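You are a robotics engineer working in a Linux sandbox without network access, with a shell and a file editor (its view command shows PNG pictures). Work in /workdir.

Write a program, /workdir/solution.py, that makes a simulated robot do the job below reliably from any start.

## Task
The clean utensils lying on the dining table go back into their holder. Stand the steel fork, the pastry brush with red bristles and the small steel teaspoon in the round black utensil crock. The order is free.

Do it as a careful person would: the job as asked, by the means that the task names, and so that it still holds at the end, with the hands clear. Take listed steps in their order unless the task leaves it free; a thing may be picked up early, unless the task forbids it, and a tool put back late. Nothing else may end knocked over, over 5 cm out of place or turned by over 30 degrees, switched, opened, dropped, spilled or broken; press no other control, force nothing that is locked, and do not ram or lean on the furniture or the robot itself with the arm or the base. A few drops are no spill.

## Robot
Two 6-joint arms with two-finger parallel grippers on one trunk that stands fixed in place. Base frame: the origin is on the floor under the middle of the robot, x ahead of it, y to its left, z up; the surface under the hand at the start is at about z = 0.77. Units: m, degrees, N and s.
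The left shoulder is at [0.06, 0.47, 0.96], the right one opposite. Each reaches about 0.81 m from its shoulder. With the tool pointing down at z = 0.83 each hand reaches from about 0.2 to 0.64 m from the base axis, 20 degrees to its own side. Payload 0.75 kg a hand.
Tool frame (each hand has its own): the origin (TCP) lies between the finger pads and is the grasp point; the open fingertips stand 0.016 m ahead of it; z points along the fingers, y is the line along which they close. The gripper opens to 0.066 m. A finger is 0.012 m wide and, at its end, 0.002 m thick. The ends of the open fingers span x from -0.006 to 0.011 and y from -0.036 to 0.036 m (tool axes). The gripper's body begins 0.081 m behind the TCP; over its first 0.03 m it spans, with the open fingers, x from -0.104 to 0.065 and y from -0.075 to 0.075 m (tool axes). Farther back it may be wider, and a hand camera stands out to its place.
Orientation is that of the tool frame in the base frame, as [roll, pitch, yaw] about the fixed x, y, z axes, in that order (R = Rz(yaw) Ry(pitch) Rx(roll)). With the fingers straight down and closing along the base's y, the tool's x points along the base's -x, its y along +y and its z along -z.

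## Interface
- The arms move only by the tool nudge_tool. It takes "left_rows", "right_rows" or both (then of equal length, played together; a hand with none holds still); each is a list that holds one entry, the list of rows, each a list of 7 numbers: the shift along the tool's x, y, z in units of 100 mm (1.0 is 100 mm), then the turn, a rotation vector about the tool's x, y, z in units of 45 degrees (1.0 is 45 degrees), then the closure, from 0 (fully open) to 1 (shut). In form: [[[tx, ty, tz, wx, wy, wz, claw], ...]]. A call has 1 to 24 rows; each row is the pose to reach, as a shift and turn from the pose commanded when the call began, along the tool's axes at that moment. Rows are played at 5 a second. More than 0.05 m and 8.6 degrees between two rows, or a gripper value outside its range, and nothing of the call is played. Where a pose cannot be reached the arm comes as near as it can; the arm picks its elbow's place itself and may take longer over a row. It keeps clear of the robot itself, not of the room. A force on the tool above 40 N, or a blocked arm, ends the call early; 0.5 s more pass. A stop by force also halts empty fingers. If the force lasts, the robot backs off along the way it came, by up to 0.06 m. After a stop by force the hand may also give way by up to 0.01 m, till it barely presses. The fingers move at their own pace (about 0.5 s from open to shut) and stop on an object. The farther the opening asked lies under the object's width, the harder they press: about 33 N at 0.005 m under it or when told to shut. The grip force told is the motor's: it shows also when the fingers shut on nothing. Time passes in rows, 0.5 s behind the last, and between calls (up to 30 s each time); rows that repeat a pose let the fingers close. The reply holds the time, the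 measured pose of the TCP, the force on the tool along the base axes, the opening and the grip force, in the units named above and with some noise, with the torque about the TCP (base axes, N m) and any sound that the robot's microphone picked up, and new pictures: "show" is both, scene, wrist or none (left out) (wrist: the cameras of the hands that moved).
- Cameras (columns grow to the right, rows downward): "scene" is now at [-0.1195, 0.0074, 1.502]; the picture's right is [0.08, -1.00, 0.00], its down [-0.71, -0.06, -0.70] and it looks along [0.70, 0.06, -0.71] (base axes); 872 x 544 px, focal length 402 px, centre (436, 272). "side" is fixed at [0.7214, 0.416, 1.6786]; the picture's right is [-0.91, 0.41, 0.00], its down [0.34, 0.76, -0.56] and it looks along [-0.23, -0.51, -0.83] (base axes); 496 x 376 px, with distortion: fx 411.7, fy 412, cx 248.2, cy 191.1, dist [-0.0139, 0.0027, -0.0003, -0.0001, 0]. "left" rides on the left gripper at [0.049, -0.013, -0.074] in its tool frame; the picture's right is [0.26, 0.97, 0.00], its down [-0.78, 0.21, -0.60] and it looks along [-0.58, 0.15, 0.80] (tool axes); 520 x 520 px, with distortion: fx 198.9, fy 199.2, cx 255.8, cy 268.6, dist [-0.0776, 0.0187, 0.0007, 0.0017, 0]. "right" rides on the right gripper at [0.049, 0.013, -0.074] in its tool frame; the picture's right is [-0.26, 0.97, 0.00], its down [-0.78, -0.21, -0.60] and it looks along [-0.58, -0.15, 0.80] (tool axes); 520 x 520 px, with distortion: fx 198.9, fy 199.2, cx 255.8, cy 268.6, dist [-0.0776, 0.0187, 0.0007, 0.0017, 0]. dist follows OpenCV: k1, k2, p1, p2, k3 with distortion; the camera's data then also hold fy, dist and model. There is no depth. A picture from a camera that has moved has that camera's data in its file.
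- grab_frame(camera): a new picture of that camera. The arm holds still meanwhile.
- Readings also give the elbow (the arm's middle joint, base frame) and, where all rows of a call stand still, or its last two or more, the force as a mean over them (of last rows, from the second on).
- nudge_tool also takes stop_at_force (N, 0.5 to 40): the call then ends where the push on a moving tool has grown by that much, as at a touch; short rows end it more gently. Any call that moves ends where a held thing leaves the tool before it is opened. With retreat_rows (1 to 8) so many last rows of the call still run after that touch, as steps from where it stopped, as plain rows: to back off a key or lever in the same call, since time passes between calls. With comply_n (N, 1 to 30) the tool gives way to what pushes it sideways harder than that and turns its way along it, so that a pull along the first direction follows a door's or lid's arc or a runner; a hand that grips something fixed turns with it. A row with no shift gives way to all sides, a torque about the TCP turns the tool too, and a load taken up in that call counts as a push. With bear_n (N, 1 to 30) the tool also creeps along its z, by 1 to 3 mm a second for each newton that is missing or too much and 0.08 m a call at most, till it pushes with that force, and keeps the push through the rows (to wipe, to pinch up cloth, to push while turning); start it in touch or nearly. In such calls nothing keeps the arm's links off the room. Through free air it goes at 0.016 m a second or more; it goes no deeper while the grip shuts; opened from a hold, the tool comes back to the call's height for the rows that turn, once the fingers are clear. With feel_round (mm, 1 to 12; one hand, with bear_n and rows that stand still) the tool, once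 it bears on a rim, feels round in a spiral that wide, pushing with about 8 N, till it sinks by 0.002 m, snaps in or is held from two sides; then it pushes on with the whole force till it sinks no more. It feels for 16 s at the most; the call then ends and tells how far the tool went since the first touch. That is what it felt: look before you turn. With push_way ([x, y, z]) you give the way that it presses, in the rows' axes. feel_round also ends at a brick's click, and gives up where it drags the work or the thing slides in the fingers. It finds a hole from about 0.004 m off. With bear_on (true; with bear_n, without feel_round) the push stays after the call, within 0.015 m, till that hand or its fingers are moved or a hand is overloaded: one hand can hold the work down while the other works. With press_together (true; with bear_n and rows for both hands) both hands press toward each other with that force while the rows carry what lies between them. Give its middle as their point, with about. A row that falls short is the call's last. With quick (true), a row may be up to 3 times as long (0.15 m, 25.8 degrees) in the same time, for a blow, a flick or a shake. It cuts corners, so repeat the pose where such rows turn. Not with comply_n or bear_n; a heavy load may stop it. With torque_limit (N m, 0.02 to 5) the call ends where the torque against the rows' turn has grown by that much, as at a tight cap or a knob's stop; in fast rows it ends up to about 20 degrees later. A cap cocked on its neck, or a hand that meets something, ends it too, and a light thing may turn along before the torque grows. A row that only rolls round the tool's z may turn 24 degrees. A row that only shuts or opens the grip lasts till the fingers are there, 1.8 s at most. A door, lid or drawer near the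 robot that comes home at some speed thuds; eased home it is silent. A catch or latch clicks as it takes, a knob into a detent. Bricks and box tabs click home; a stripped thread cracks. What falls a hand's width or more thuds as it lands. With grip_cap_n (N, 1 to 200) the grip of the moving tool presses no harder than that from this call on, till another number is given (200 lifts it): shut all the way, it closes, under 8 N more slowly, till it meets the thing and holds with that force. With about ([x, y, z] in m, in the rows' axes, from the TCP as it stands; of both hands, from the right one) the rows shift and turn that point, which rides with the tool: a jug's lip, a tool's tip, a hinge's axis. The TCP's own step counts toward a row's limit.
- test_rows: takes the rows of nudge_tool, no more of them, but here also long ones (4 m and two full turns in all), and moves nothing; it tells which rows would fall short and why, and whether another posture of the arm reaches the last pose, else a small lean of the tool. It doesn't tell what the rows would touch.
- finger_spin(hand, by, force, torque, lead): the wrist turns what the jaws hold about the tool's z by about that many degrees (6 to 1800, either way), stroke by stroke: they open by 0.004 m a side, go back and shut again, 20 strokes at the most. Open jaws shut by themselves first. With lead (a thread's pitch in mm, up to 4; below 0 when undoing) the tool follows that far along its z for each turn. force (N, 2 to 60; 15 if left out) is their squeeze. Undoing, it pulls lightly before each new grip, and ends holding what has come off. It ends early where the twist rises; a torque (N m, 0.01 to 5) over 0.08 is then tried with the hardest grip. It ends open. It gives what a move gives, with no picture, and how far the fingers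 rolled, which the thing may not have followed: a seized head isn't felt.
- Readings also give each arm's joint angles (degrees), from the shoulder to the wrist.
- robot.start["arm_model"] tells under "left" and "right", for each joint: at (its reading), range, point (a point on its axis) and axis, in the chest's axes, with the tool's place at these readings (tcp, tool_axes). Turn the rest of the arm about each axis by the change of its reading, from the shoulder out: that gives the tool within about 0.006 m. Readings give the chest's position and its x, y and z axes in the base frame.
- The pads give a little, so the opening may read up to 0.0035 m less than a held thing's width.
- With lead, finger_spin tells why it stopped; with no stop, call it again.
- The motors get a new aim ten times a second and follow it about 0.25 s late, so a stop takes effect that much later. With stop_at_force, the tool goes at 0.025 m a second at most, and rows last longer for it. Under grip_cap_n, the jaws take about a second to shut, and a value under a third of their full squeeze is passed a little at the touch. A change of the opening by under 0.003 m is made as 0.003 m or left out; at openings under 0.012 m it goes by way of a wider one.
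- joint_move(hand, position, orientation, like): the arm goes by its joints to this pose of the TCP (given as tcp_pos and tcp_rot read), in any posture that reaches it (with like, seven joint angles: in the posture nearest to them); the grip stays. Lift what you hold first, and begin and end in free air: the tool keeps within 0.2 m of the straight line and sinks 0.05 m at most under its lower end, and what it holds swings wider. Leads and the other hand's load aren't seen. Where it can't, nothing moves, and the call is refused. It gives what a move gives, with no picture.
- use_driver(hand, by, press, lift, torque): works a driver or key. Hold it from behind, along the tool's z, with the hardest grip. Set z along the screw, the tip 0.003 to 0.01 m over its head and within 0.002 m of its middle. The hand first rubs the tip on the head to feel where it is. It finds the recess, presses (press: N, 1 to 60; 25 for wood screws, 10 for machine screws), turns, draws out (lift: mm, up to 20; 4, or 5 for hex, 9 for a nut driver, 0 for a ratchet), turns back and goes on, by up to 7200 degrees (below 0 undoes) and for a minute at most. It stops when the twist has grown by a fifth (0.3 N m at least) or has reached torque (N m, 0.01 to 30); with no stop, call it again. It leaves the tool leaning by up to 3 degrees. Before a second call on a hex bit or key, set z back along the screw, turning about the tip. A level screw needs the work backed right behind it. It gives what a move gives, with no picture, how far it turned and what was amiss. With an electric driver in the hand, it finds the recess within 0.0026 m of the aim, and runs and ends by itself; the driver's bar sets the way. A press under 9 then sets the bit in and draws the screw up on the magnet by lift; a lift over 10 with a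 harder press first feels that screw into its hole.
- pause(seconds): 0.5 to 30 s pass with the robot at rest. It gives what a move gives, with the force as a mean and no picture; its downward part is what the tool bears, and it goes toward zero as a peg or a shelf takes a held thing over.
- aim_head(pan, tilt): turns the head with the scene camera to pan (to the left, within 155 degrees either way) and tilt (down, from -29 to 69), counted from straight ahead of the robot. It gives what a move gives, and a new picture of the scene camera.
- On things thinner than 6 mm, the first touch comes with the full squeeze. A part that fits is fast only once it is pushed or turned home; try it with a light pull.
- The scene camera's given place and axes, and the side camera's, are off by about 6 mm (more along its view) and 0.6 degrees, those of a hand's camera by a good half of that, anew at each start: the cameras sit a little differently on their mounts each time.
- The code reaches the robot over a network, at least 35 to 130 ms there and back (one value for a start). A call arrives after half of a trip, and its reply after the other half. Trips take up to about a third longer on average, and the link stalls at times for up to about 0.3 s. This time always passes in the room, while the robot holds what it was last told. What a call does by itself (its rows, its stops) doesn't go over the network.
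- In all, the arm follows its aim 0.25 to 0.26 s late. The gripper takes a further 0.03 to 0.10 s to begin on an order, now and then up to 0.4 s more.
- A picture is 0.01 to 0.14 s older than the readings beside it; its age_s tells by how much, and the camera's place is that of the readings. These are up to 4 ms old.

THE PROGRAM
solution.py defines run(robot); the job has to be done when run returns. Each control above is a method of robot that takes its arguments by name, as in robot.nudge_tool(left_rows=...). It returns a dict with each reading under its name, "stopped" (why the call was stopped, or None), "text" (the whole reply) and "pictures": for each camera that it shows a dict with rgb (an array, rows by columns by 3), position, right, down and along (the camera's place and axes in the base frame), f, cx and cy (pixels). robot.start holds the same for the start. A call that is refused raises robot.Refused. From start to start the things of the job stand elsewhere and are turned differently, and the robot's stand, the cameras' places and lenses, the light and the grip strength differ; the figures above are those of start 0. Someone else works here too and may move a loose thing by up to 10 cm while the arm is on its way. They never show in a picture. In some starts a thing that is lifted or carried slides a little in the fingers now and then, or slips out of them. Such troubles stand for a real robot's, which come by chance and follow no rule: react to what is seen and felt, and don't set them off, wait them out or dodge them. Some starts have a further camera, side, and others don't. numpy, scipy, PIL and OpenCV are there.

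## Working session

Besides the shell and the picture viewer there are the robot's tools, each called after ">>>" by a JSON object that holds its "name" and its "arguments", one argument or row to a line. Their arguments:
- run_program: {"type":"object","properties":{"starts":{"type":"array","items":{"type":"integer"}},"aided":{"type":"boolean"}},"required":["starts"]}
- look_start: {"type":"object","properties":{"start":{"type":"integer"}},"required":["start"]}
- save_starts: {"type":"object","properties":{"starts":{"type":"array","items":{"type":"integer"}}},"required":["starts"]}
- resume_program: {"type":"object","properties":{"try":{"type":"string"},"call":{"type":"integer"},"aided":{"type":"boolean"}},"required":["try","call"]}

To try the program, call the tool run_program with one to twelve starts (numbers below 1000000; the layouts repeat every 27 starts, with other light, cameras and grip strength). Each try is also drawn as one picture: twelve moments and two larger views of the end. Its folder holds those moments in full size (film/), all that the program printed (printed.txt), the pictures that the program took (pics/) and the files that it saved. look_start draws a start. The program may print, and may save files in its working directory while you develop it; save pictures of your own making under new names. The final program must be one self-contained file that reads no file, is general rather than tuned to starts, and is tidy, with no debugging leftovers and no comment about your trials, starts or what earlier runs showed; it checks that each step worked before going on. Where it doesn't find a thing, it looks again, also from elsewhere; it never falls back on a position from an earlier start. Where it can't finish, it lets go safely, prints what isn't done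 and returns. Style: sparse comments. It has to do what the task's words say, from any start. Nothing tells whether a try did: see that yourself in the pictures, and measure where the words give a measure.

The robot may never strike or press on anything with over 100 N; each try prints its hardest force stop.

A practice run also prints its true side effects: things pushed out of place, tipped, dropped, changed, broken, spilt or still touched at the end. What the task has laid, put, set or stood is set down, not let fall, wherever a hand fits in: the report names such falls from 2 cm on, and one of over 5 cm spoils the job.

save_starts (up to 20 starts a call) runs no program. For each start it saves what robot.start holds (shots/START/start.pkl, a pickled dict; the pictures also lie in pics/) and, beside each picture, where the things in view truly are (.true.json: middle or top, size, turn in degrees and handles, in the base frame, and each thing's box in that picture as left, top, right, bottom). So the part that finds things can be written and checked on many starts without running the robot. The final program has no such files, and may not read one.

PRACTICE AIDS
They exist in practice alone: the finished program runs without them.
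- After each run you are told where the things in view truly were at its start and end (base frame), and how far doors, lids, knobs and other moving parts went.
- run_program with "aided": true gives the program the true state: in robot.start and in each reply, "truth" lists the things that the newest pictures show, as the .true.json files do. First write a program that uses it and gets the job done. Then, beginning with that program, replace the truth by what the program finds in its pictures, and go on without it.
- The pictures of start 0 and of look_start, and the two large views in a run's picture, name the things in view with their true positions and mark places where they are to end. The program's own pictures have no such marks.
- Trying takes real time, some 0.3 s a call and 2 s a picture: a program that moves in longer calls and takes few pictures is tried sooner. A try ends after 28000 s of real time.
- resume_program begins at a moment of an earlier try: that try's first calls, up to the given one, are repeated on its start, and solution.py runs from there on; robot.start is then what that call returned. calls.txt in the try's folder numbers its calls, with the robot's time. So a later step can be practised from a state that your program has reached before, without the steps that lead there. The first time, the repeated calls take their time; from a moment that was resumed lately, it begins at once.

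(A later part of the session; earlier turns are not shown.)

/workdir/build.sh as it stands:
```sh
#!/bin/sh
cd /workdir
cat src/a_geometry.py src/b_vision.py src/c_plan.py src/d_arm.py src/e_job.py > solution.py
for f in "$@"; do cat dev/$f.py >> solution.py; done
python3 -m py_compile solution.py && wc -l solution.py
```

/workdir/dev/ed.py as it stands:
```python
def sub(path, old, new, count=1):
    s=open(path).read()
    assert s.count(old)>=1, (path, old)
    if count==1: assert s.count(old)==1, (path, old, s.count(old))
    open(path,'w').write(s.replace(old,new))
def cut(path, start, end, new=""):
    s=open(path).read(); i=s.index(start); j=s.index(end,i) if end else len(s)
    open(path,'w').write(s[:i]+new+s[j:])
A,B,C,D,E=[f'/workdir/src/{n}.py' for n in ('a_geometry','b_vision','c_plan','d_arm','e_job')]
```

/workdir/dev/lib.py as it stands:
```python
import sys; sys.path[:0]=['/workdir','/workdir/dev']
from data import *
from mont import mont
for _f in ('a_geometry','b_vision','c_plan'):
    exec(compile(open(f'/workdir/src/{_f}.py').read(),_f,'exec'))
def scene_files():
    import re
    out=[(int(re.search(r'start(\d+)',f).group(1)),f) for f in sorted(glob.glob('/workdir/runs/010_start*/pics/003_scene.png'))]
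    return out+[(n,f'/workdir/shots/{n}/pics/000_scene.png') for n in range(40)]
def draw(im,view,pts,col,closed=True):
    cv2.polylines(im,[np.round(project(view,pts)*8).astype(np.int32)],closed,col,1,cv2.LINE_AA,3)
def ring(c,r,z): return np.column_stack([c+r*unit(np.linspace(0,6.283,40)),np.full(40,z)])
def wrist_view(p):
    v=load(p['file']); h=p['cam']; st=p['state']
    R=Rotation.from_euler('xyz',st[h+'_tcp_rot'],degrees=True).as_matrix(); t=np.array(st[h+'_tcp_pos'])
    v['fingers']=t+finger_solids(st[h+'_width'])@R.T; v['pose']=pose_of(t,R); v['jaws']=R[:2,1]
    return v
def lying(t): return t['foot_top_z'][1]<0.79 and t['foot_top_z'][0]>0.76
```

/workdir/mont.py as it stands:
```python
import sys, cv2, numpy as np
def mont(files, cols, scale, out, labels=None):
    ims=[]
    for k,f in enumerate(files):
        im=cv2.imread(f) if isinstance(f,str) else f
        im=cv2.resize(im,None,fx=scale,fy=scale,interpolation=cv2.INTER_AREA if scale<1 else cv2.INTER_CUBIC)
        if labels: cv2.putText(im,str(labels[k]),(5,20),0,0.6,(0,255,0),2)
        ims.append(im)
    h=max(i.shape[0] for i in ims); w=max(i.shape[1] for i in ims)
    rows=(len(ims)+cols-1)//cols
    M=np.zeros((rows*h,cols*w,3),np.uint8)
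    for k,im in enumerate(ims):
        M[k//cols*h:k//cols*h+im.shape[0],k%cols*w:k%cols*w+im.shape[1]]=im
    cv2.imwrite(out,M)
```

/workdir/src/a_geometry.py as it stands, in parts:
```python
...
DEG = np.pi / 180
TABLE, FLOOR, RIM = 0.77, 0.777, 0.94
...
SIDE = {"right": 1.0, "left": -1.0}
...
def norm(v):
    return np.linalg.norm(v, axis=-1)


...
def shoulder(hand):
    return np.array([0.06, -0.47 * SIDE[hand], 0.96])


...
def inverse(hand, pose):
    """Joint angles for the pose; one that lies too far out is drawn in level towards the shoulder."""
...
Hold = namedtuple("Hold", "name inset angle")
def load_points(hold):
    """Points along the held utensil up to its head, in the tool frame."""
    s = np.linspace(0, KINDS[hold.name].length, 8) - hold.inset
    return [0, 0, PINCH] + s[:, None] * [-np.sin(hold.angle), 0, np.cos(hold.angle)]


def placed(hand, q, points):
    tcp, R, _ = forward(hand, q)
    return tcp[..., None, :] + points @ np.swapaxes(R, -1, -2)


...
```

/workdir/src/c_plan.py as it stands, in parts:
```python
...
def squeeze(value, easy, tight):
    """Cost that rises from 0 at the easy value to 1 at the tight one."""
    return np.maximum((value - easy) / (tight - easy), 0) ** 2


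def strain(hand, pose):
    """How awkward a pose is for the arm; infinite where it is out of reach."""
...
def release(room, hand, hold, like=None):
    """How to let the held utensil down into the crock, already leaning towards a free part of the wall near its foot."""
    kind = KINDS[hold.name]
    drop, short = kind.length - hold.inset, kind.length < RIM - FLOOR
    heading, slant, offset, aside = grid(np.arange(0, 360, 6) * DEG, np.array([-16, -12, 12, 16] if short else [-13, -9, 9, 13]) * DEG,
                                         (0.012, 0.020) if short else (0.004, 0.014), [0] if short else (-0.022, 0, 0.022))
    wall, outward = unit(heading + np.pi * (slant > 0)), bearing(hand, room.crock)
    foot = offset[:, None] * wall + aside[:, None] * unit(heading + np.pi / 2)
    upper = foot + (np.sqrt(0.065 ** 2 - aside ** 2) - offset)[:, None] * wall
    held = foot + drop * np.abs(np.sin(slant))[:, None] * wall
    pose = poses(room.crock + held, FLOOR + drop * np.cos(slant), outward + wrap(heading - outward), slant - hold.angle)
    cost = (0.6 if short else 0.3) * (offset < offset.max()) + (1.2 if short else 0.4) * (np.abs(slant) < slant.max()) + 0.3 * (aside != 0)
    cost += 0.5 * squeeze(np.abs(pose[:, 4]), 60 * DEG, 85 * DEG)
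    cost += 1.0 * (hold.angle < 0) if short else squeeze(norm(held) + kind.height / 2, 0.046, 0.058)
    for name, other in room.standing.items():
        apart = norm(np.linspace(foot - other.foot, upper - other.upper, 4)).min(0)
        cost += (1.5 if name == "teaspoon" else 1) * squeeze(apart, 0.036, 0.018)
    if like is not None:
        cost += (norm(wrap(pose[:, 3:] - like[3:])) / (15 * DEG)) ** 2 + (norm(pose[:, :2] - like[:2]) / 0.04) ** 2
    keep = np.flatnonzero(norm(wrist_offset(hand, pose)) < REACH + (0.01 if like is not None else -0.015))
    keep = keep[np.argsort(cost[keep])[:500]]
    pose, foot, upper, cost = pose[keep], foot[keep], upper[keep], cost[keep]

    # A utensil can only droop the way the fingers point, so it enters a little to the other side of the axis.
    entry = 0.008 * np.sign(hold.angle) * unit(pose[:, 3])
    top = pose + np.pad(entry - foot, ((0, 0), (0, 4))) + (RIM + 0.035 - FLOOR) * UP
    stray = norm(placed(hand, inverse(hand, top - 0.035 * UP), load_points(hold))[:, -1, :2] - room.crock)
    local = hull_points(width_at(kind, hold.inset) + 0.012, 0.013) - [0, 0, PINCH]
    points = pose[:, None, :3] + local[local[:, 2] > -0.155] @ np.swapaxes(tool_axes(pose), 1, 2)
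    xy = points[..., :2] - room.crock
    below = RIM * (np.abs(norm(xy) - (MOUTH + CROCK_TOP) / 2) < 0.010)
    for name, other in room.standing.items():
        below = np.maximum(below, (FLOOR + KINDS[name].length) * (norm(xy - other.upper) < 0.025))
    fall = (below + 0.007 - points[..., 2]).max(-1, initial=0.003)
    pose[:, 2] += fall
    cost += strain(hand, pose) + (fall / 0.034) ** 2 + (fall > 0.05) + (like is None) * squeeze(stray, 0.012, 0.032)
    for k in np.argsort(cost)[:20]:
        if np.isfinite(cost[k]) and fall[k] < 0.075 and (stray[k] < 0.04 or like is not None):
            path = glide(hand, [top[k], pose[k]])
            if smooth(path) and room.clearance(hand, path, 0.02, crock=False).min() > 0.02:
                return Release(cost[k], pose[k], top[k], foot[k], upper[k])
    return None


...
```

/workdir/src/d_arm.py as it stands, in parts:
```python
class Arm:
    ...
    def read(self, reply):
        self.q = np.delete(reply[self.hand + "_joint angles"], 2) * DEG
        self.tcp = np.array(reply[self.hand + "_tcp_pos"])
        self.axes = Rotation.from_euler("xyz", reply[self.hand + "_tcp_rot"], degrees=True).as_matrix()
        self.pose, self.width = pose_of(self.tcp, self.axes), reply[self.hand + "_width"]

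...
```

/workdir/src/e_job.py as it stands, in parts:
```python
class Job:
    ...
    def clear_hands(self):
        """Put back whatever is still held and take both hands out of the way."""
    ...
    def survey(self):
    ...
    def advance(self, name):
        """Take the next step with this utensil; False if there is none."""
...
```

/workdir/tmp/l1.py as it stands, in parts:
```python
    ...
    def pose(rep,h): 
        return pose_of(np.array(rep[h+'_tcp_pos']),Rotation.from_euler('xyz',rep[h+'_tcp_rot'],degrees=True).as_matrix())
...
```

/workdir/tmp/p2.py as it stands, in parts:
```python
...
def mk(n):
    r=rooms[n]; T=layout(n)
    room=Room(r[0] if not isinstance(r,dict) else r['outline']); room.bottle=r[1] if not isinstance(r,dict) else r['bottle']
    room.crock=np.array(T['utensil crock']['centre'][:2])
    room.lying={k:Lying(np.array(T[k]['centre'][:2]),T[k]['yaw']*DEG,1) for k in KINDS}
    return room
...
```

```bash
cd /workdir && cat src/b_vision.py && cat dev/harness.py && cat dev/e11.py && cat dev/v.sh && cat dev/land.py
```

```text
def project(view, points):
    d = points - view["position"]
    depth = np.maximum(d @ view["along"], 1e-3)
    x, y = d @ view["right"] / depth, d @ view["down"] / depth
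    k1, k2, p1, p2, k3 = view.get("dist", np.zeros(5))
    r2 = np.minimum(x * x + y * y, 5.0)
    gain = 1 + r2 * (k1 + r2 * (k2 + r2 * k3))
    x, y = x * gain + 2 * p1 * x * y + p2 * (r2 + 2 * x * x), y * gain + p1 * (r2 + 2 * y * y) + 2 * p2 * x * y
    return np.stack([view["f"] * x + view["cx"], view.get("fy", view["f"]) * y + view["cy"]], -1)


def sample(image, pixels):
    """The image at these pixels, NaN outside it."""
    flat = pixels.reshape(-1, pixels.shape[-2], 2).astype(np.float32)
    values = cv2.remap(image.astype(np.float32), flat, None, cv2.INTER_LINEAR, borderValue=(np.nan,) * 4)
    return values.reshape(pixels.shape[:-1] + image.shape[2:])


def plane(middle, half, step, z=TABLE):
    x, y = [m + np.arange(-h, h + step / 2, step) for m, h in zip(middle, half)]
    return np.stack(np.broadcast_arrays(x[:, None], y[None], z), -1)


def redness(rgb):
    return (rgb[..., 0] - 2 * rgb[..., 1] + rgb[..., 2]) / (rgb.sum(-1) + 15)


def largest_blob(mask, radius):
    disc = cv2.getStructuringElement(cv2.MORPH_ELLIPSE, (2 * radius + 1,) * 2)
    labels, count = ndimage.label(cv2.morphologyEx(mask.astype(np.uint8), cv2.MORPH_OPEN, disc))
    return labels == 1 + np.argmax(np.bincount(labels.ravel())[1:]) if count else labels > 0


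def table_outline(front, middle, half, depth):
    angle = np.linspace(90, 270, 31) * DEG
    x = np.concatenate([np.linspace(1.1, front + depth, 6)[:-1], front + depth * (1 + np.cos(angle)), np.linspace(front + depth, 1.1, 6)[1:]])
    return np.column_stack([x, middle + half * np.concatenate([np.ones(5), np.sin(angle), -np.ones(5)])])


def find_table(view):
    """Counter-clockwise outline of the red-brown table top with its rounded end."""
    red = np.clip(redness(cv2.GaussianBlur(view["rgb"].astype(np.float32), (0, 0), 2)), -0.02, 0.12)

    def contrast(shape, offsets):
        front, middle, half, depth = shape
        rings = np.array([table_outline(front - d, middle, half + d, depth + d) for d in (*-offsets, *offsets)])
        inner, outer = np.split(sample(red, project(view, np.insert(rings, 2, TABLE, -1))), 2)
        return np.nan_to_num(inner - outer).mean()

    shapes = itertools.product(np.arange(0.2, 0.42, 0.02), np.arange(-0.4, 0.41, 0.02), [0.5], [0.4])
    shape = max(shapes, key=lambda s: contrast(s, np.array([0.015, 0.04])))
    fit = optimize.minimize(lambda s: -contrast(s, np.array([0.008, 0.016, 0.03])), shape, method="Nelder-Mead",
                            options={"initial_simplex": shape + 0.02 * np.eye(5, 4), "xatol": 1e-3})
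    return table_outline(*fit.x + [EDGE_FACE, 0, -0.005, -EDGE_FACE])


def find_bottle(view, room):
    """Foot of the yellow bottle that stands among the utensils."""
    points = plane((0.7, 0), (0.45, 0.7), 0.003)
    rgb = np.nan_to_num(sample(cv2.GaussianBlur(view["rgb"].astype(np.float32), (0, 0), 1), project(view, points)))
    blob = largest_blob((redness(rgb) < -0.09) & (room.inside(points[..., :2]) > 0), 3)
    if blob.sum() < 60:
        return None
    seen = points[blob][:, :2]
    away = seen.mean(0) - view["position"][:2]
    away /= norm(away)
    return seen.mean(0) + away * (np.percentile((seen - seen.mean(0)) @ away, 1) + 0.02)


def circle(centre, radius, angle=np.linspace(2 * np.pi, 0, 48, False)):
    """Points round a level circle, clockwise from above."""
    return np.asarray(centre)[..., None, :] + radius * np.insert(unit(angle), 2, 0, -1)


def silhouette(view, solid, margin):
    hull = cv2.convexHull(np.clip(project(view, solid), -3000, 3000).astype(np.int32))
    mask = cv2.fillConvexPoly(np.zeros(view["rgb"].shape[:2], np.uint8), hull, 1)
    return (cv2.dilate if margin > 0 else cv2.erode)(mask, np.ones((2 * abs(margin) + 1,) * 2)) > 0


def shades(view):
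    """Brightness, redness and their local spread in units of a faint edge; NaN behind the hand's own fingers."""
    rgb = cv2.GaussianBlur(view["rgb"].astype(np.float32), (0, 0), 0.7)
    maps = np.dstack([np.log(rgb.mean(-1) + 8) / 0.6, redness(rgb) / 0.05])
    maps = np.dstack([maps, cv2.blur(cv2.morphologyEx(maps, cv2.MORPH_GRADIENT, np.ones((7, 7))).sum(-1), (5, 5))])
    for finger in view.get("fingers", ()):
        maps[silhouette(view, finger, 4)] = np.nan
    return maps


def across_outline(view, maps, outline, reach):
    """The maps so many pixels inside and outside closed outlines that run clockwise from above."""
    pixels = project(view, outline)
    tangent = np.roll(pixels, -1, -2) - np.roll(pixels, 1, -2)
    inward = tangent[..., ::-1] * [-1, 1] / (norm(tangent)[..., None] + 1e-9)
    return sample(maps, pixels + reach * inward), sample(maps, pixels - reach * inward)


def saturate(contrast):
    return np.nan_to_num(contrast ** 2 / (1 + contrast ** 2), nan=UNSEEN)


def climb(score, start, steps, rounds):
    """Pattern search for the parameters with the highest score."""
    moves = np.column_stack(grid(*[(0, -1, 1)] * len(start))) * steps
    best = np.array(start, float)
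    for _ in range(rounds):
        for _ in range(6):
            scores = score(best + moves)
            best = best + moves[scores.argmax()]
            if scores.argmax() == 0:
                break
        moves = moves / 2
    return best, scores.max()


def find_crock(view, middle, half):
    """The middle of the dark crock as seen from afar, and how well it shows."""
    maps = shades(view)
    pixel = norm(view["position"] - [*middle, RIM]) / view["f"]

    def darker(outline, reach):
        inside, outside = across_outline(view, maps, outline, reach)
        return saturate(1.2 * np.maximum(outside - inside, 0)[..., 0])

    def score(places, reach):
        towards = view["position"] - places
        near_half = np.arctan2(towards[:, 1:2], towards[:, :1]) + np.linspace(85, -85, 12) * DEG
        foot = circle(places - [0, 0, RIM - TABLE], CROCK_BASE, near_half)
        sides = np.linspace(circle(places, CROCK_TOP, near_half), foot, 10, axis=1)[:, :-1]
        wall = darker(np.concatenate([sides[:, :, 0], foot, sides[:, ::-1, -1]], 1), reach + 1)[:, 1:-1]
        return 0.6 * darker(circle(places, MOUTH), reach).mean(-1) + 0.4 * wall.mean(-1) - 500 * (places[:, 2] - RIM) ** 2

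    places = plane(middle, half, 0.008, RIM).reshape(-1, 3)
    place, _ = climb(lambda p: score(p, 0.008 / pixel), places[score(places, 0.008 / pixel).argmax()], 0.003, 1)
    place, best = climb(lambda p: score(p, max(0.0022 / pixel, 1.2)), place, 0.002, 3)
    return place[:2], best


def find_rim(view, guess):
    """The middle of the crock's rim as the hand's camera sees it from close by, or None if too little of it shows."""
    if view["position"][2] < RIM + 0.06:
        return None
    maps = shades(view)

    def edges(places, reach):
        """How the rim's outer edge shows against the room, and its inner edge against the dark inside."""
        rims = np.array([circle(places, radius, np.linspace(2 * np.pi, 0, 72, False)) for radius in (CROCK_TOP, MOUTH)])
        inside, outside = across_outline(view, maps, rims, reach)
        contrast = np.maximum(outside - inside, 0)[..., :2].sum(-1)
        contrast[0, np.sum((view["position"] - rims[0]) * (rims[0] - places[:, None]), -1) > 0] = np.nan
        return contrast ** 2 / (1 + contrast ** 2)

    def score(places, reach):
        return np.nan_to_num(edges(places, reach), nan=0.4).mean((0, 2)) - norm((places - [*guess, RIM]) * [2, 2, 8]) ** 2

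    places = np.vstack([plane(guess, (0.036, 0.036), 0.004, RIM + dz).reshape(-1, 3) for dz in (-0.008, 0, 0.008)])
    fits = [climb(lambda p: score(p, 4) + score(p, 2), place, 0.002, 3) for place in places[np.argsort(-score(places, 7))[:8]]]
    place = max(fits, key=lambda fit: fit[1])[0]
    shown = edges(place[None], 3)
    return place if np.nansum(shown) > 16 and np.nanmean(shown) > 0.5 else None


def outline_of(kind):
    """Points round the utensil: along it from its middle, and across it."""
    s, half = kind.stations, np.array(kind.widths) / 2
    corners = np.column_stack([np.r_[s, s[::-1], 0] - kind.length / 2, np.r_[half, -half[::-1], half[0]]])
    way = np.append(0, np.cumsum(norm(np.diff(corners, axis=0) * [1, 2])))
    return np.column_stack([np.interp(np.linspace(0, way[-1], 100, False), way, c) for c in corners.T])


def edge_contrast(step, red=False):
    """How much a step from the wood to a utensil shows: steel and the brush's handle are less red."""
    return np.abs(step[..., 0]) + np.where(red, 0.7 * np.abs(step[..., 1]), np.maximum(-step[..., 1], 0))


def rough_places(view, maps, room, middle, half, step=0.002):
    """For each utensil, places (x, y, yaw) where both of its long edges show, best first."""
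    points = plane(middle, (half + 0.11,) * 2, step, TABLE + 0.004)
    flat = sample(maps[..., :2], project(view, points))
    if half > 0.1:
        flat[(room.inside(points[::4, ::4, :2]).repeat(4, 0).repeat(4, 1)[:len(flat), :len(flat)] < 0.005) | (points[..., 0] > FAR)] = np.nan
    size, rim = len(flat), round(0.11 / step)
    centre, inner = np.full(2, (size - 1) / 2), size - 2 * rim
    found = {name: [] for name in KINDS}
    for yaw in np.arange(0, 180, 4) * DEG:
        spin = turn(2, yaw)[:2, :2]
        turned = cv2.warpAffine(flat, np.column_stack([spin[::-1], centre - spin[::-1] @ centre]), (size, size),
                                flags=cv2.WARP_INVERSE_MAP | cv2.INTER_LINEAR, borderValue=(np.nan,) * 4)
        steps = turned[:-3] - turned[3:]
        left, right = saturate(edge_contrast(steps)), saturate(edge_contrast(-steps))
        for (name, kind), way in itertools.product(KINDS.items(), (1, -1)):
            s = np.linspace(0.006, min(kind.length - 0.008, 0.165), 16)
            offsets = np.column_stack([way * (s - kind.length / 2), width_at(kind, s) / 2])
            score = sum(np.minimum(left[rim - 2 + r:, rim + c:][:inner, :inner], right[rim - 2 - r:, rim + c:][:inner, :inner])
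                        for c, r in np.round(offsets / step).astype(int))
            for _ in range(3):
                r, c = np.unravel_index(score.argmax(), score.shape)
                xy = middle + step * spin @ ([c + rim, r + rim - 0.5] - centre)
                found[name].append((-score[r, c], *xy, yaw + np.pi * (way < 0)))
                score[max(r - 8, 0):r + 9, max(c - 15, 0):c + 16] = 0
    for name, places in found.items():
        found[name] = []
        for _, *place in sorted(places)[:150]:
            if all(norm(np.subtract(place, p)[:2]) > 0.018 or abs(wrap(place[2] - p[2])) > 0.3 for p in found[name]):
                found[name].append(place)
    return found


Lying = namedtuple("Lying", "middle yaw score")


def fit_utensil(view, maps, name, guess, table=TABLE):
    """Fit the place, turn and apparent size of the utensil's outline to the edges in the picture."""
    local, brush = outline_of(KINDS[name]), name == "pastry brush"
    ferrule = np.column_stack(grid((0.038, 0.050), (-0.006, 0, 0.006)))

    def score(fits):
        def lay(points):
            flat = fits[:, None, :2] + fits[:, 3, None, None] * points @ turn(2, -fits[:, 2])[:, :2, :2]
            return np.insert(flat, 2, table + KINDS[name].height / 2 + 0.0008, -1)

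        inside, outside = across_outline(view, maps, lay(local), 1.5)
        share = edge_contrast(inside - outside, brush & (local[:, 0] > 0.044)) / (1 + (inside + outside)[..., 2] / 2)
        total = np.average(np.nan_to_num(share, nan=UNSEEN), -1, np.where(np.isnan(share), 0.4, 1)) - 2 * (fits[:, 3] - 1) ** 2
        if brush:
            handle, head = np.split(sample(maps[..., 1], project(view, lay(ferrule))), 2, -1)
            total += 0.2 * np.tanh(np.nan_to_num(head - handle, nan=2).mean(-1) / 4) - 0.07
        return total

    (x, y, yaw, scale), best = climb(score, [*guess, 1], [0.004, 0.004, 2 * DEG, 0.03], 4)
    # Lying across the view, its apparent size tells its range; lying along it, the handle's end is what counts.
    across = abs(unit(yaw) @ view.get("jaws", np.zeros(2)))
    shift = across * ([x, y] - view["position"][:2]) / scale + (1 - across) * KINDS[name].length / 2 * unit(yaw)
    return Lying([x, y] + (1 - scale) * shift, yaw, best)


def find_utensils(view, room, middle, half, wanted):
    """The utensils that lie in a patch of the table; no two are taken for the same thing."""
    maps = shades(view)
    if view["position"][2] > RIM + 0.1:
        for centre, radius, top in ((room.crock, CROCK_TOP + 0.004, RIM), (room.bottle, 0.022, BOTTLE_TOP)):
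            if centre is not None:
                maps[silhouette(view, np.vstack([circle([*centre, z], radius) for z in (TABLE, top)]), 1)] = np.nan
    options = []
    for name, places in rough_places(view, maps, room, np.array(middle), half).items():
        options.append([(0, name, None)])
        for fit in (fit_utensil(view, maps, name, place) for place in places[:16]):
            gain = fit.score - SHOWS - 0.07 * (name not in wanted) - 0.03 * sum(norm(fit.middle - xy) < 0.03 for xy in room.misses)
            if name in room.lying:
                known = room.lying[name]
                gain += 0.05 * np.exp(-(norm(fit.middle - known.middle) / 0.04) ** 2) * max(np.cos(fit.yaw - known.yaw), 0.5)
            if gain > 0:
                options[-1].append((gain, name, fit))

    def apart(a, b):
        d = (b.middle - a.middle) @ turn(2, a.yaw)[:2, :2]
        return abs(d[0]) > 0.11 or abs(d[1]) > 0.018 or abs(np.sin(a.yaw - b.yaw)) > 0.35

    def possible(choice):
        return all(apart(*pair) for pair in itertools.combinations([fit for _, _, fit in choice if fit], 2))

    best = max(filter(possible, itertools.product(*options)), key=lambda choice: sum(gain for gain, _, _ in choice))
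    return {name: fit for _, name, fit in best if fit}


import pickle, time, traceback
_TRACE = open("trace.txt", "w")
_LOG = []


def trace(*a):
    print(*a, file=_TRACE, flush=True)


def note(what, *a):
    def f(x):
        if isinstance(x, dict): return "{" + " ".join(k[:2] + f(v) for k, v in x.items()) + "}"
        if isinstance(x, Lying): return "(%.3f %.3f y%.0f s%.2f)" % (*x.middle, wrap(x.yaw) / DEG, x.score)
        if isinstance(x, Hold): return "%s in%.1f b%.0f" % (x.name[:2], x.inset * 1000, x.angle / DEG)
        if isinstance(x, Grasp): return "%s c%.1f %s %s op%.0f sl%.0f" % (x.hand[0], x.cost, f(x.pose), f(x.hold), x.opening * 1000, x.slack * 1000)
        if isinstance(x, Release): return "c%.1f %s foot%s head%s" % (x.cost, f(x.pose), np.round(x.foot * 1000), np.round(x.upper * 1000))
        if isinstance(x, (Plan, Rake)): return " ".join(map(f, x))
        if isinstance(x, np.ndarray) and len(x) == 6: return "[%.4f %.4f %.4f h%.0f t%.0f]" % (*x[:3], *wrap(x[3:5]) / DEG)
        if isinstance(x, np.ndarray): return str(np.round(x, 4))
        if isinstance(x, (float, np.floating)): return "%.4f" % x
        return str(x)
    _LOG[-1].setdefault("data", {})[what] = [_plain(x) for x in a]
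    trace("#", what, *map(f, a))


def debug_look(arm):
    arm.look()


def _plain(x):
    if isinstance(x, tuple) and hasattr(x, "_fields"): return {k: _plain(v) for k, v in x._asdict().items()}
    if isinstance(x, dict): return {k: _plain(v) for k, v in x.items()}
    return x


class _Proxy:
    Refused = None

    def __init__(self, robot):
        self._r, self.start, self.Refused, self.n = robot, robot.start, robot.Refused, 0
        self.job = None

    def __getattr__(self, name):
        def call(**kw):
            t = time.time()
            r = getattr(self._r, name)(**kw)
            self.n += 1
            stack = [f.name for f in traceback.extract_stack()[:-1]]
            where = ">".join(stack[stack.index("run") + 1:]) if "run" in stack else ""
            where = where.replace("run>", "").replace(">sweep>play", "").replace(">_logged_move>follow", "").replace(">play", "").replace("step>", "")
            arms = {h: dict(aim=a.aim, way=a.way.copy(), bias=a.bias.copy(), opening=a.opening) for h, a in _JOB[0].arms.items()}
            for v in r.get("pictures", {}).values():
                v["truth"] = r.get("truth")
            _LOG.append(dict(n=self.n, name=name, where=where, kw=kw, arms=arms, todo=list(_JOB[0].todo), reply={k: v for k, v in r.items() if k != "pictures"}))
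            hand = "left" if "left_rows" in kw else "right" if "right_rows" in kw else kw.get("hand")
            if hand:
                R = Rotation.from_euler("xyz", r[hand + "_tcp_rot"], degrees=True).as_matrix()
                p = pose_of(np.array(r[hand + "_tcp_pos"]), R)
                trace(self.n, where, hand[0], "t%.0f" % r["clock"], "rows", len(kw.get(hand + "_rows", [[]])[0]), "[%.4f %.4f %.4f] h%.0f t%.1f l%.1f" % (*p[:3], *p[3:] / DEG),
                      "F%.0f" % norm(np.array(r[hand + "_wrist_force"])), "w%.4f g%.0f" % (r[hand + "_width"], r[hand + "_grip_force"]),
                      r["stopped"] or "", r.get("sound", ""), "%.1fs" % (time.time() - t))
            else:
                T = r.get("truth") or []
                T = T["things"] if isinstance(T, dict) else T
                trace(self.n, where, name, kw, "; ".join("%s %s y%.0f z%s" % (x["name"][:2], x["centre"], x["yaw"], x["foot_top_z"]) for x in T if x["name"] in _JOB[0].todo[:1] or (x["name"] in KINDS and x["centre"][2] > 0.79)), "%.1fs" % (time.time() - t))
            return r
        return call


_JOB, _run, _init, _move = [], run, Job.__init__, Arm.follow


def _job_init(self, robot):
    _init(self, robot)
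    _JOB.append(self)


def _logged_move(self, knots, *a, **k):
    _move(self, knots, *a, **k)
    q = knots[-1]
    e = (self.pose - pose_of(*forward(self.hand, q)[:2]))
    _LOG[-1].update(goal=q, end_aim=self.aim, hand=self.hand)
    trace("      miss mm", np.round(e[:3] * 1000, 1), "deg", np.round(wrap(e[3:]) / DEG, 1))


Job.__init__, Arm.follow = _job_init, _logged_move


def run(robot):
    try:
        _run(_Proxy(robot))
    finally:
        pickle.dump(_LOG, open("log.pkl", "wb"))


def _exp(robot):
    job = Job(robot)
    arm = min(job.arms.values(), key=lambda a: a.width)
    arm.opening = 0
    p = arm.pose
    sign = 1 if p[4] < -60 * DEG or 0 < p[4] < 60 * DEG else -1
    q0 = inverse(arm.hand, p)
    q1 = inverse(arm.hand, p + [*sign * 0 / 1000 * unit(p[3]), 0 / 1000, 0, -sign * 6 * DEG, 0])
    arm.sweep([arm.aim + q1 - q0], 0.2)
    arm.look()
    arm.opening = arm.width + 0.011
    arm.play([arm.aim] * 3)
    arm.look()


_run = _exp
#!/bin/sh
# usage: v.sh towards_wall_mm up_mm extra_lean_deg
cat > /workdir/dev/e11.py <<F


def _exp(robot):
    job = Job(robot)
    arm = min(job.arms.values(), key=lambda a: a.width)
    arm.opening = 0
    p = arm.pose
    sign = 1 if p[4] < -60 * DEG or 0 < p[4] < 60 * DEG else -1
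    q0 = inverse(arm.hand, p)
    q1 = inverse(arm.hand, p + [*sign * $1 / 1000 * unit(p[3]), $2 / 1000, 0, -sign * $3 * DEG, 0])
    arm.sweep([arm.aim + q1 - q0], 0.2)
    arm.look()
    arm.opening = arm.width + 0.011
    arm.play([arm.aim] * 3)
    arm.look()


_run = _exp
F
/workdir/build.sh harness e11 >/dev/null
import pickle,sys,glob,numpy as np
def ends(t,c,L):
    y,ti=np.radians([t['yaw'],t['tilt']]); d=np.array([np.cos(y),np.sin(y)])*abs(np.cos(ti)); m=np.array(t['centre'][:2])-c
    return m+d*L/2,m-d*L/2,np.degrees(np.arcsin(abs(np.cos(ti))))
name=sys.argv[1]; Ln={'te':.13,'fo':.18,'pa':.206}[name]
for r in sorted(sum((glob.glob(a) for a in sys.argv[2:]),[])):
    try: L=pickle.load(open(r+'/log.pkl','rb'))
    except: continue
    seq=[];c=None;rel=None
    for e in L:
        T=e['reply'].get('truth') or []; T=T['things'] if isinstance(T,dict) else T; T={t['name'][:2]:t for t in T}
        if 'ut' in T: c=np.array(T['ut']['centre'][:2])
        if 'release' in e.get('data',{}): rel=e['data']['release']
        if name in T and c is not None: seq.append((e,T[name],c,rel))
    for i,(e,t,c,rel) in enumerate(seq[:-1]):
        t2=seq[i+1][1]
        if np.linalg.norm(np.array(t['centre'][:2])-c)<0.07 and t['foot_top_z'][0]>0.777 and t2['foot_top_z'][0]<0.776 and t['foot_top_z'][0]<0.88:
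            f,u,l=ends(t,c,Ln); w=(u-f)/np.linalg.norm(u-f); B=np.array([w,[-w[1],w[0]]])
            f2,u2,l2=ends(t2,seq[i+1][2],Ln); f3,u3,l3=ends(seq[-1][1],seq[-1][2],Ln)
            b=rel[1]['angle'] if rel and isinstance(rel[1],dict) else 0
            print(r[5:],'b%4.0f'%np.degrees(b),'fall %2.0f'%((t['foot_top_z'][0]-.774)*1e3),'lean %2.0f'%l,'foot',np.round(B@f*1e3).astype(int),'upper r%2.0f'%(np.linalg.norm(u)*1e3),'-> lean %2.0f'%l2,'dfoot',np.round(B@(f2-f)*1e3).astype(int),'upper',np.round(B@u2*1e3).astype(int),'end %2.0f'%l3,seq[i+1][0]['where'][-22:])
```

```bash
cd /workdir && python3 dev/land.py te 'runs/0[12]*' | sort -k6,6n -t' ' | awk '{print}' | sort -t'f' -k2 | head -100; ls runs | tail -30; cat tmp/p2.py
```

```text
016_start207 b -65 fall  8 lean  8 foot [37 27] upper r61 -> lean 13 dfoot [-8 -1] upper [59 28] end 13 ance>stand>let_go>grip
013_start119 b   0 fall  8 lean 21 foot [-32  -4] upper r15 -> lean 70 dfoot [-27  -6] upper [62 10] end 70 stand>grip>play
013_start132 b   0 fall 11 lean 12 foot [-15   1] upper r12 -> lean 65 dfoot [-43  10] upper [ 54 -26] end 65 stand>grip>play
014_start138 b  60 fall 18 lean  9 foot [17  7] upper r38 -> lean 23 dfoot [-1 -1] upper [ 63 -13] end 23 stand>grip
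016_start208 b -55 fall 19 lean 17 foot [22 -7] upper r61 -> lean 15 dfoot [ 9 -5] upper [64 -6] end 14 ance>stand>let_go>grip
015_start178 b  70 fall 23 lean 16 foot [  2 -11] upper r39 -> lean 22 dfoot [ 6 -5] upper [ 54 -32] end 22 stand>let_go>grip
014_start145 b  60 fall 25 lean  8 foot [25 12] upper r45 -> lean 14 dfoot [3 3] upper [55 31] end 14 stand>grip
024_start226 b  55 fall 28 lean 12 foot [34  5] upper r61 -> lean 12 dfoot [8 3] upper [58 30] end 11 ance>stand>let_go>grip
024_start227 b  54 fall 29 lean 16 foot [17 -3] upper r53 -> lean 15 dfoot [ 8 -7] upper [ 58 -19] end 15 ance>stand>let_go>grip
014_start136 b  60 fall 30 lean  6 foot [22  9] upper r37 -> lean 15 dfoot [10  5] upper [42 46] end 15 stand>grip
016_start207 b -59 fall 32 lean 15 foot [28 -7] upper r62 -> lean 13 dfoot [10 -4] upper [ 54 -36] end 13 ance>stand>let_go>grip
024_start228 b  59 fall 39 lean 10 foot [17 -2] upper r39 -> lean 21 dfoot [-1  1] upper [62 -5] end 21 ance>stand>let_go>grip
024_start221 b  54 fall 39 lean 15 foot [20 -2] upper r54 -> lean 14 dfoot [ 8 11] upper [57 20] end 14 ance>stand>let_go>grip
016_start204 b  54 fall 41 lean 14 foot [32 -3] upper r64 -> lean 15 dfoot [ 8 -6] upper [ 47 -42] end 15 ance>stand>let_go>grip
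016_start201 b  65 fall 42 lean 16 foot [16 -1] upper r52 -> lean 16 dfoot [11 -5] upper [63 -4] end 16 ance>stand>let_go>grip
015_start170 b  60 fall 60 lean 14 foot [8 5] upper r40 -> lean 19 dfoot [18 -6] upper [ 55 -31] end 19 stand>let_go>grip
013_start108 b   0 fall 60 lean 40 foot [-59  -3] upper r25 -> lean 68 dfoot [ 4 21] upper [ 59 -22] end 68 stand>grip>play
015_start164 b  60 fall 66 lean  9 foot [32 10] upper r54 -> lean 10 dfoot [ 5 12] upper [59 29] end 10 stand>let_go>grip
015_start162 b  54 fall 66 lean 16 foot [15 -2] upper r50 -> lean 17 dfoot [14  0] upper [64 13] end 17 stand>let_go>grip
016_start197 b  60 fall 66 lean 19 foot [-6  2] upper r36 -> lean 30 dfoot [ 4 -3] upper [ 61 -16] end 30 ance>stand>let_go>grip
024_start218 b  60 fall 67 lean 11 foot [20  2] upper r44 -> lean 14 dfoot [17 18] upper [35 51] end 14 ance>stand>let_go>grip
024_start233 b  60 fall 67 lean 16 foot [23  0] upper r58 -> lean 11 dfoot [13  8] upper [54 26] end 11 ance>stand>let_go>grip
016_start216 b  54 fall 67 lean 17 foot [17  2] upper r55 -> lean 16 dfoot [15 12] upper [66  3] end 16 ance>stand>let_go>grip
016_start213 b  64 fall 67 lean 19 foot [-7 -3] upper r36 -> lean 26 dfoot [15 11] upper [65  3] end 26 ance>stand>let_go>grip
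015_start186 b -60 fall 71 lean 15 foot [24 -7] upper r58 -> lean 14 dfoot [14  6] upper [63 18] end 14 stand>let_go>grip
027_start224 b   0 fall 71 lean 16 foot [23 -4] upper r59 -> lean 66 dfoot [34 -9] upper [-56  22] end 66 _exp
020_start206 b  60 fall 72 lean 19 foot [15 -6] upper r57 -> lean  0 dfoot [ 24 -18] upper [ 38 -24] end  0 ance>stand>let_go>grip
013_start112 b   0 fall 74 lean 22 foot [-26   1] upper r22 -> lean 18 dfoot [1 2] upper [14  1] end 66 tand>_logged_move>move
013_start113 b   0 fall 75 lean 21 foot [-24   6] upper r24 -> lean 18 dfoot [-1 -4] upper [16  3] end 46 tand>_logged_move>move
026_start224 b   0 fall 76 lean 16 foot [16 -1] upper r52 -> lean  8 dfoot [17 -8] upper [ 51 -12] end  8 _exp
024_start224 b  70 fall 79 lean 16 foot [23 -4] upper r59 -> lean 66 dfoot [36 10] upper [-56 -23] end 66 ance>stand>let_go>grip
028_start224 b   0 fall 80 lean 22 foot [13 -1] upper r62 -> lean 29 dfoot [  7 -10] upper [-24 -55] end 29 _exp
024_start240 b  54 fall 87 lean 22 foot [18 -3] upper r66 -> lean 23 dfoot [5 1] upper [54 38] end 23 ance>stand>let_go>grip
015_start177
015_start178
015_start186
016_start197
016_start201
016_start204
016_start206
016_start207
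016_start208
016_start213
016_start216
017_start208
018_start197
019_start197
020_start206
021_start206
022_start206
023_start206
024_start218
024_start221
024_start224
024_start226
024_start227
024_start228
024_start233
024_start240
025_start224
026_start224
027_start224
028_start224
exec(open('/workdir/dev/lib.py').read())
import time
rooms=pickle.load(open('/workdir/dev/rooms.pkl','rb'))
def mk(n):
    r=rooms[n]; T=layout(n)
    room=Room(r[0] if not isinstance(r,dict) else r['outline']); room.bottle=r[1] if not isinstance(r,dict) else r['bottle']
    room.crock=np.array(T['utensil crock']['centre'][:2])
    room.lying={k:Lying(np.array(T[k]['centre'][:2]),T[k]['yaw']*DEG,1) for k in KINDS}
    return room
if __name__=='__main__':
  for n in map(int,sys.argv[1:]):
    room=mk(n); print('== %d r %.3f'%(n,norm(room.crock-shoulder('right')[:2])))
    for name in KINDS:
        s='  %s '%name[:2]
        for _ in range(4):
            t0=time.time(); p=plan(room,name)
            if p is None: s+='NO PLAN'; break
            if isinstance(p,Rake):
                th=room.lying[name]; room.lying[name]=th._replace(middle=th.middle+p.stroke); s+='[rake] '; continue
            g=p.grasp; th=room.lying[name]
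            s+='[%.1fs %s c%.1f/%.1f t%.0f b%.0f sk%.0f in%.0f r%.3f'%(time.time()-t0,g.hand[0],p.cost,g.cost,g.pose[4]/DEG,g.hold.angle/DEG,wrap(g.pose[3]-th.yaw+np.pi*(g.hold.angle<0))/DEG,g.hold.inset*1000,norm(wrist_offset(g.hand,g.pose)))
            park=np.array([0.27,-0.45*SIDE[g.hand],1.12,0,0,0])
            try:
                route(room,g.hand,park,g.pose+0.09*UP,0.066)
                if p.taker:
                    c,pose=staging(room,g,p.taker,p.angles); yaw=pose[3]+np.pi*(g.hold.angle<0)
                    route(room,g.hand,g.pose+0.035*UP,pose+0.035*UP,0.012,g.hold)
                    room.lying[name]=Lying(pose[:2]+(KINDS[name].length/2-g.hold.inset)*unit(yaw),yaw,1); s+=' ->(%.2f %.2f %.0f)] '%(*room.lying[name].middle,wrap(yaw)/DEG)
                else:
                    r=release(room,g.hand,g.hold); q=inverse(g.hand,r.pose); foot=placed(g.hand,q,load_points(g.hold))[-1]
                    t0=time.time(); path=route(room,g.hand,g.pose+0.04*UP,r.top,0.012,g.hold)
                    s+='] rel c%.1f wall%.0f th%.0f lam%.0f off%.0f fall%.0f reach%.3f q%s %.1fs'%(r.cost,wrap(np.arctan2(*r.upper[::-1])-bearing(g.hand,room.crock))/DEG,r.pose[4]/DEG,(r.pose[4]+g.hold.angle)/DEG,norm(foot[:2]-room.crock)*1000,(foot[2]-FLOOR)*1000,norm(wrist_offset(g.hand,r.pose)),np.round(q[3:]/DEG).astype(int),time.time()-t0)
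                    room.standing[name]=r; del room.lying[name]
                    route(room,g.hand,r.top,park,0.03)
                    break
            except Trouble as e: s+=' TROUBLE %s'%e; break
        print(s,flush=True)
```

```bash
cd /workdir && ./build.sh && cat dev/lib.py | head -40 && cat > tmp/p5.py <<'F'
exec(open('/workdir/tmp/p2.py').read().split("if __name__")[0])
for n in range(27):
    room=mk(n); s='%2d r%.3f l%.3f '%(n,norm(room.crock-shoulder('right')[:2]),norm(room.crock-shoulder('left')[:2]))
    for hand in SIDE:
      for b in (55,65,-55):
        h=Hold('teaspoon',0.014,b*DEG); r=release(room,hand,h)
        if r:
            foot=placed(hand,inverse(hand,r.pose),load_points(h))[-1]
            s+=' | %s b%d c%.1f f%.0f t%.0f'%(hand[0],b,r.cost,(foot[2]-FLOOR)*1e3,r.pose[4]/DEG)
    print(s)
F
python3 tmp/p5.py
```

```text
1155 solution.py
import sys; sys.path[:0]=['/workdir','/workdir/dev']
from data import *
from mont import mont
for _f in ('a_geometry','b_vision','c_plan'):
    exec(compile(open(f'/workdir/src/{_f}.py').read(),_f,'exec'))
def scene_files():
    import re
    out=[(int(re.search(r'start(\d+)',f).group(1)),f) for f in sorted(glob.glob('/workdir/runs/010_start*/pics/003_scene.png'))]
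    return out+[(n,f'/workdir/shots/{n}/pics/000_scene.png') for n in range(40)]
def draw(im,view,pts,col,closed=True):
    cv2.polylines(im,[np.round(project(view,pts)*8).astype(np.int32)],closed,col,1,cv2.LINE_AA,3)
def ring(c,r,z): return np.column_stack([c+r*unit(np.linspace(0,6.283,40)),np.full(40,z)])
def wrist_view(p):
    v=load(p['file']); h=p['cam']; st=p['state']
    R=Rotation.from_euler('xyz',st[h+'_tcp_rot'],degrees=True).as_matrix(); t=np.array(st[h+'_tcp_pos'])
    v['fingers']=t+finger_solids(st[h+'_width'])@R.T; v['pose']=pose_of(t,R); v['jaws']=R[:2,1]
    return v
def lying(t): return t['foot_top_z'][1]<0.79 and t['foot_top_z'][0]>0.76
 0 r0.748 l0.947  | r b55 c4.7 f64 t-71 | r b65 c5.5 f69 t-81 | r b-55 c5.8 f64 t71
 1 r0.669 l0.966  | r b55 c2.7 f23 t-43 | r b65 c2.8 f46 t-49 | r b-55 c4.2 f42 t43
 2 r0.752 l0.998  | r b55 c4.7 f64 t-71 | r b65 c5.5 f69 t-81 | r b-55 c5.8 f64 t71
 3 r0.622 l0.940  | r b55 c1.1 f33 t-39 | r b65 c2.6 f46 t-49 | r b-55 c1.3 f19 t39
 4 r0.607 l0.874  | r b55 c1.1 f33 t-39 | r b65 c2.5 f46 t-49 | r b-55 c1.3 f19 t39
 5 r0.601 l0.854  | r b55 c1.1 f33 t-39 | r b65 c2.5 f46 t-49 | r b-55 c1.3 f19 t39
 6 r0.696 l0.985  | r b55 c4.7 f64 t-71 | r b65 c3.8 f43 t-53 | r b-55 c5.8 f64 t71
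 7 r0.580 l0.958  | r b55 c1.0 f33 t-39 | r b65 c2.5 f46 t-49 | r b-55 c1.3 f19 t39
 8 r0.743 l0.834  | r b55 c4.7 f64 t-71 | r b65 c5.5 f69 t-81 | r b-55 c5.8 f64 t71 | l b65 c7.1 f69 t-81
 9 r0.694 l0.918  | r b55 c4.7 f64 t-71 | r b65 c3.8 f43 t-53 | r b-55 c5.8 f64 t71
10 r0.526 l0.844  | r b55 c1.0 f33 t-39 | r b65 c2.5 f46 t-49 | r b-55 c1.3 f19 t39
11 r0.512 l0.734  | r b55 c1.0 f33 t-39 | r b65 c2.5 f46 t-49 | r b-55 c1.3 f19 t39 | l b55 c4.7 f64 t-71 | l b65 c5.5 f69 t-81 | l b-55 c5.8 f64 t71
12 r0.691 l0.763  | r b55 c4.7 f64 t-71 | r b65 c3.6 f46 t-49 | r b-55 c5.8 f64 t71 | l b55 c4.8 f64 t-71 | l b65 c5.5 f69 t-81 | l b-55 c5.8 f64 t71
13 r0.572 l0.909  | r b55 c1.0 f33 t-39 | r b65 c2.5 f46 t-49 | r b-55 c1.3 f19 t39
14 r0.547 l0.952  | r b55 c1.0 f33 t-39 | r b65 c2.5 f46 t-49 | r b-55 c1.3 f19 t39
15 r0.470 l0.944  | r b55 c1.0 f33 t-39 | r b65 c2.5 f46 t-49 | r b-55 c1.3 f19 t39
16 r0.725 l0.970  | r b55 c4.7 f64 t-71 | r b65 c5.5 f69 t-81 | r b-55 c5.8 f64 t71
17 r0.685 l0.850  | r b55 c4.7 f64 t-71 | r b65 c3.2 f46 t-49 | r b-55 c5.2 f42 t43
18 r0.655 l0.738  | r b55 c2.1 f25 t-39 | r b65 c2.6 f46 t-49 | r b-55 c1.8 f19 t39 | l b55 c4.7 f64 t-71 | l b65 c5.5 f69 t-81 | l b-55 c5.8 f64 t71
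19 r0.543 l0.909  | r b55 c1.0 f33 t-39 | r b65 c2.5 f46 t-49 | r b-55 c1.3 f19 t39
20 r0.610 l0.816  | r b55 c1.1 f33 t-39 | r b65 c2.5 f46 t-49 | r b-55 c1.3 f19 t39 | l b55 c5.7 f64 t-71 | l b65 c5.9 f69 t-81 | l b-55 c6.6 f64 t71
21 r0.695 l0.975  | r b55 c4.7 f64 t-71 | r b65 c3.8 f43 t-53 | r b-55 c5.8 f64 t71
22 r0.515 l0.784  | r b55 c1.0 f33 t-39 | r b65 c2.5 f46 t-49 | r b-55 c1.3 f19 t39 | l b55 c4.9 f64 t-71 | l b65 c5.6 f69 t-81 | l b-55 c5.9 f64 t71
23 r0.709 l1.019  | r b55 c4.7 f64 t-71 | r b65 c4.6 f43 t-53 | r b-55 c5.8 f64 t71
24 r0.718 l0.913  | r b55 c4.7 f64 t-71 | r b65 c5.5 f69 t-81 | r b-55 c5.8 f64 t71
25 r0.505 l0.983  | r b55 c1.0 f33 t-39 | r b65 c2.5 f46 t-49 | r b-55 c1.3 f19 t39
26 r0.553 l0.839  | r b55 c1.0 f33 t-39 | r b65 c2.5 f46 t-49 | r b-55 c1.3 f19 t39
```

```bash
cd /workdir && mkdir -p old/v017 && cp src/* old/v017/ && python3 - <<'F'
exec(open('/workdir/dev/ed.py').read())
sub(C,"(0.012, 0.020) if short else (0.004, 0.014)","(0.008, 0.014, 0.020) if short else (0.004, 0.014)")
sub(C,"cost = (0.6 if short else 0.3) * (offset < offset.max()) + (1.2 if short else 0.4) * (np.abs(slant) < slant.max()) + 0.3 * (aside != 0)",
      "cost = (1.2 if short else 0.4) * (np.abs(slant) < slant.max()) + 0.3 * (aside != 0) + 0.3 * (offset < 0.005)")
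sub(C,"pose, foot, upper, cost = pose[keep], foot[keep], upper[keep], cost[keep]","pose, foot, upper, offset, cost = (a[keep] for a in (pose, foot, upper, offset, cost))")
sub(C,"""    cost += strain(hand, pose) + (fall / 0.034) ** 2 + (fall > 0.05) + (like is None) * squeeze(stray, 0.012, 0.032)
""","""    cost += strain(hand, pose) + (fall / 0.034) ** 2 + (3 if short else 1) * (fall > 0.05)
    cost += (like is None) * squeeze(stray, 0.012, 0.032)
    if short:
        # Its foot skips towards the wall as it lands, the more so the longer the fall.
        cost += ((offset - np.clip(0.029 - 0.32 * fall, 0.008, 0.020)) / 0.006) ** 2
""")
F
cat > dev/e12.py <<'F'


def _exp(robot):
    job = Job(robot)
    for _ in range(12):
        try:
            job.clear_hands()
            job.survey()
            if "teaspoon" not in job.todo:
                break
            job.advance("teaspoon")
        except (Trouble, robot.Refused) as trouble:
            print(str(trouble).split(";")[0])


_run = _exp
F
./build.sh harness e12; python3 tmp/p2.py 0 2 6 8 9 12 16 17 18 20 21 22 23 24 | grep -v '^  fo\|^  pa'
```

```text
1270 solution.py
== 0 r 0.748
  te [0.8s l c10.1/0.0 t10 b-100 sk0 in45 r0.545 ->(0.47 0.14 60)] [0.2s r c7.6/7.6 t35 b55 sk0 in14 r0.561] rel c6.7 wall-155 th-71 lam-16 off8 fall64 reach0.542 q[86 34 82] 0.3s
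== 2 r 0.752
  te [1.1s l c9.7/0.0 t-10 b-80 sk0 in45 r0.545 ->(0.46 0.14 45)] [0.2s r c7.5/7.5 t35 b55 sk0 in14 r0.557] rel c6.7 wall155 th-71 lam-16 off8 fall64 reach0.545 q[-85  33 -83] 0.3s
== 6 r 0.696
  te [0.5s l c8.7/0.6 t-30 b-60 sk0 in29 r0.559 ->(0.52 0.00 0)] [0.2s r c3.9/3.9 t25 b65 sk3 in14 r0.565] rel c3.3 wall12 th-53 lam12 off14 fall43 reach0.576 q[ 23  32 151] 0.3s
== 8 r 0.743
  te [0.7s l c10.1/0.0 t0 b90 sk0 in45 r0.554 ->(0.47 0.14 60)] [0.2s r c7.6/7.6 t35 b55 sk0 in14 r0.563] rel c6.7 wall154 th-71 lam-16 off8 fall64 reach0.539 q[-86  35 -81] 0.3s
== 9 r 0.694
  te [0.7s l c6.8/0.0 t15 b75 sk0 in45 r0.528 ->(0.44 0.03 15)] [0.3s r c3.5/3.5 t20 b70 sk0 in14 r0.535] rel c3.3 wall12 th-54 lam16 off8 fall47 reach0.574 q[ 25  31 149] 0.3s
== 12 r 0.691
  te [0.6s l c12.5/4.6 t35 b55 sk-30 in45 r0.581 ->(0.50 0.05 15)] [0.3s r c3.9/3.9 t25 b65 sk3 in14 r0.568] rel c3.2 wall-13 th-53 lam12 off14 fall43 reach0.571 q[ -25   31 -149] 0.2s
== 16 r 0.725
  te [0.9s l c7.6/0.0 t-20 b110 sk0 in45 r0.531 ->(0.38 0.10 75)] [0.2s r c5.0/5.0 t15 b75 sk0 in14 r0.553] rel c4.9 wall-20 th-63 lam12 off8 fall42 reach0.583 q[ -50   30 -122] 0.3s
== 17 r 0.685
  te [rake] [0.8s l c7.0/0.2 t-15 b-75 sk0 in45 r0.566 ->(0.42 0.06 45)] [0.3s r c2.9/2.9 t25 b65 sk0 in14 r0.500] rel c2.6 wall-17 th-49 lam16 off14 fall46 reach0.587 q[ -23   42 -148] 0.3s
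== 18 r 0.655
  te [0.8s l c5.7/5.7 t15 b75 sk0 in14 r0.560] rel c5.7 wall-8 th-63 lam12 off8 fall42 reach0.585 q[ 26  21 151] 0.3s
== 20 r 0.610
  te [1.1s l c4.8/0.0 t-10 b-80 sk0 in45 r0.546 ->(0.45 0.14 75)] [0.4s r c2.0/2.0 t35 b55 sk0 in14 r0.562] rel c1.1 wall35 th-39 lam16 off20 fall33 reach0.559 q[ 31  53 127] 0.3s
== 21 r 0.695
  te [0.7s l c6.7/0.1 t-20 b-70 sk0 in45 r0.552 ->(0.41 0.14 60)] [0.2s r c3.7/3.7 t25 b65 sk0 in14 r0.566] rel c3.3 wall-13 th-53 lam12 off14 fall43 reach0.575 q[ -24   32 -150] 0.3s
== 22 r 0.515
  te [2.1s l c4.3/0.0 t-20 b110 sk0 in45 r0.548 ->(0.45 0.13 45)] [0.5s r c1.9/1.9 t35 b55 sk0 in14 r0.553] rel c1.0 wall-99 th-39 lam16 off20 fall33 reach0.550 q[-37  92 -69] 0.2s
== 23 r 0.709
  te [0.5s l c7.3/0.2 t25 b-115 sk0 in45 r0.549 ->(0.43 0.09 60)] [0.2s r c4.3/4.3 t20 b70 sk0 in14 r0.554] rel c4.2 wall-9 th-54 lam16 off8 fall47 reach0.586 q[ -17   33 -159] 0.3s
== 24 r 0.718
  te [0.7s l c7.7/0.0 t-10 b-80 sk0 in45 r0.557 ->(0.44 0.05 15)] [0.2s r c4.9/4.9 t15 b75 sk0 in14 r0.564] rel c4.8 wall23 th-63 lam12 off8 fall42 reach0.580 q[ 55  33 116] 0.3s
```

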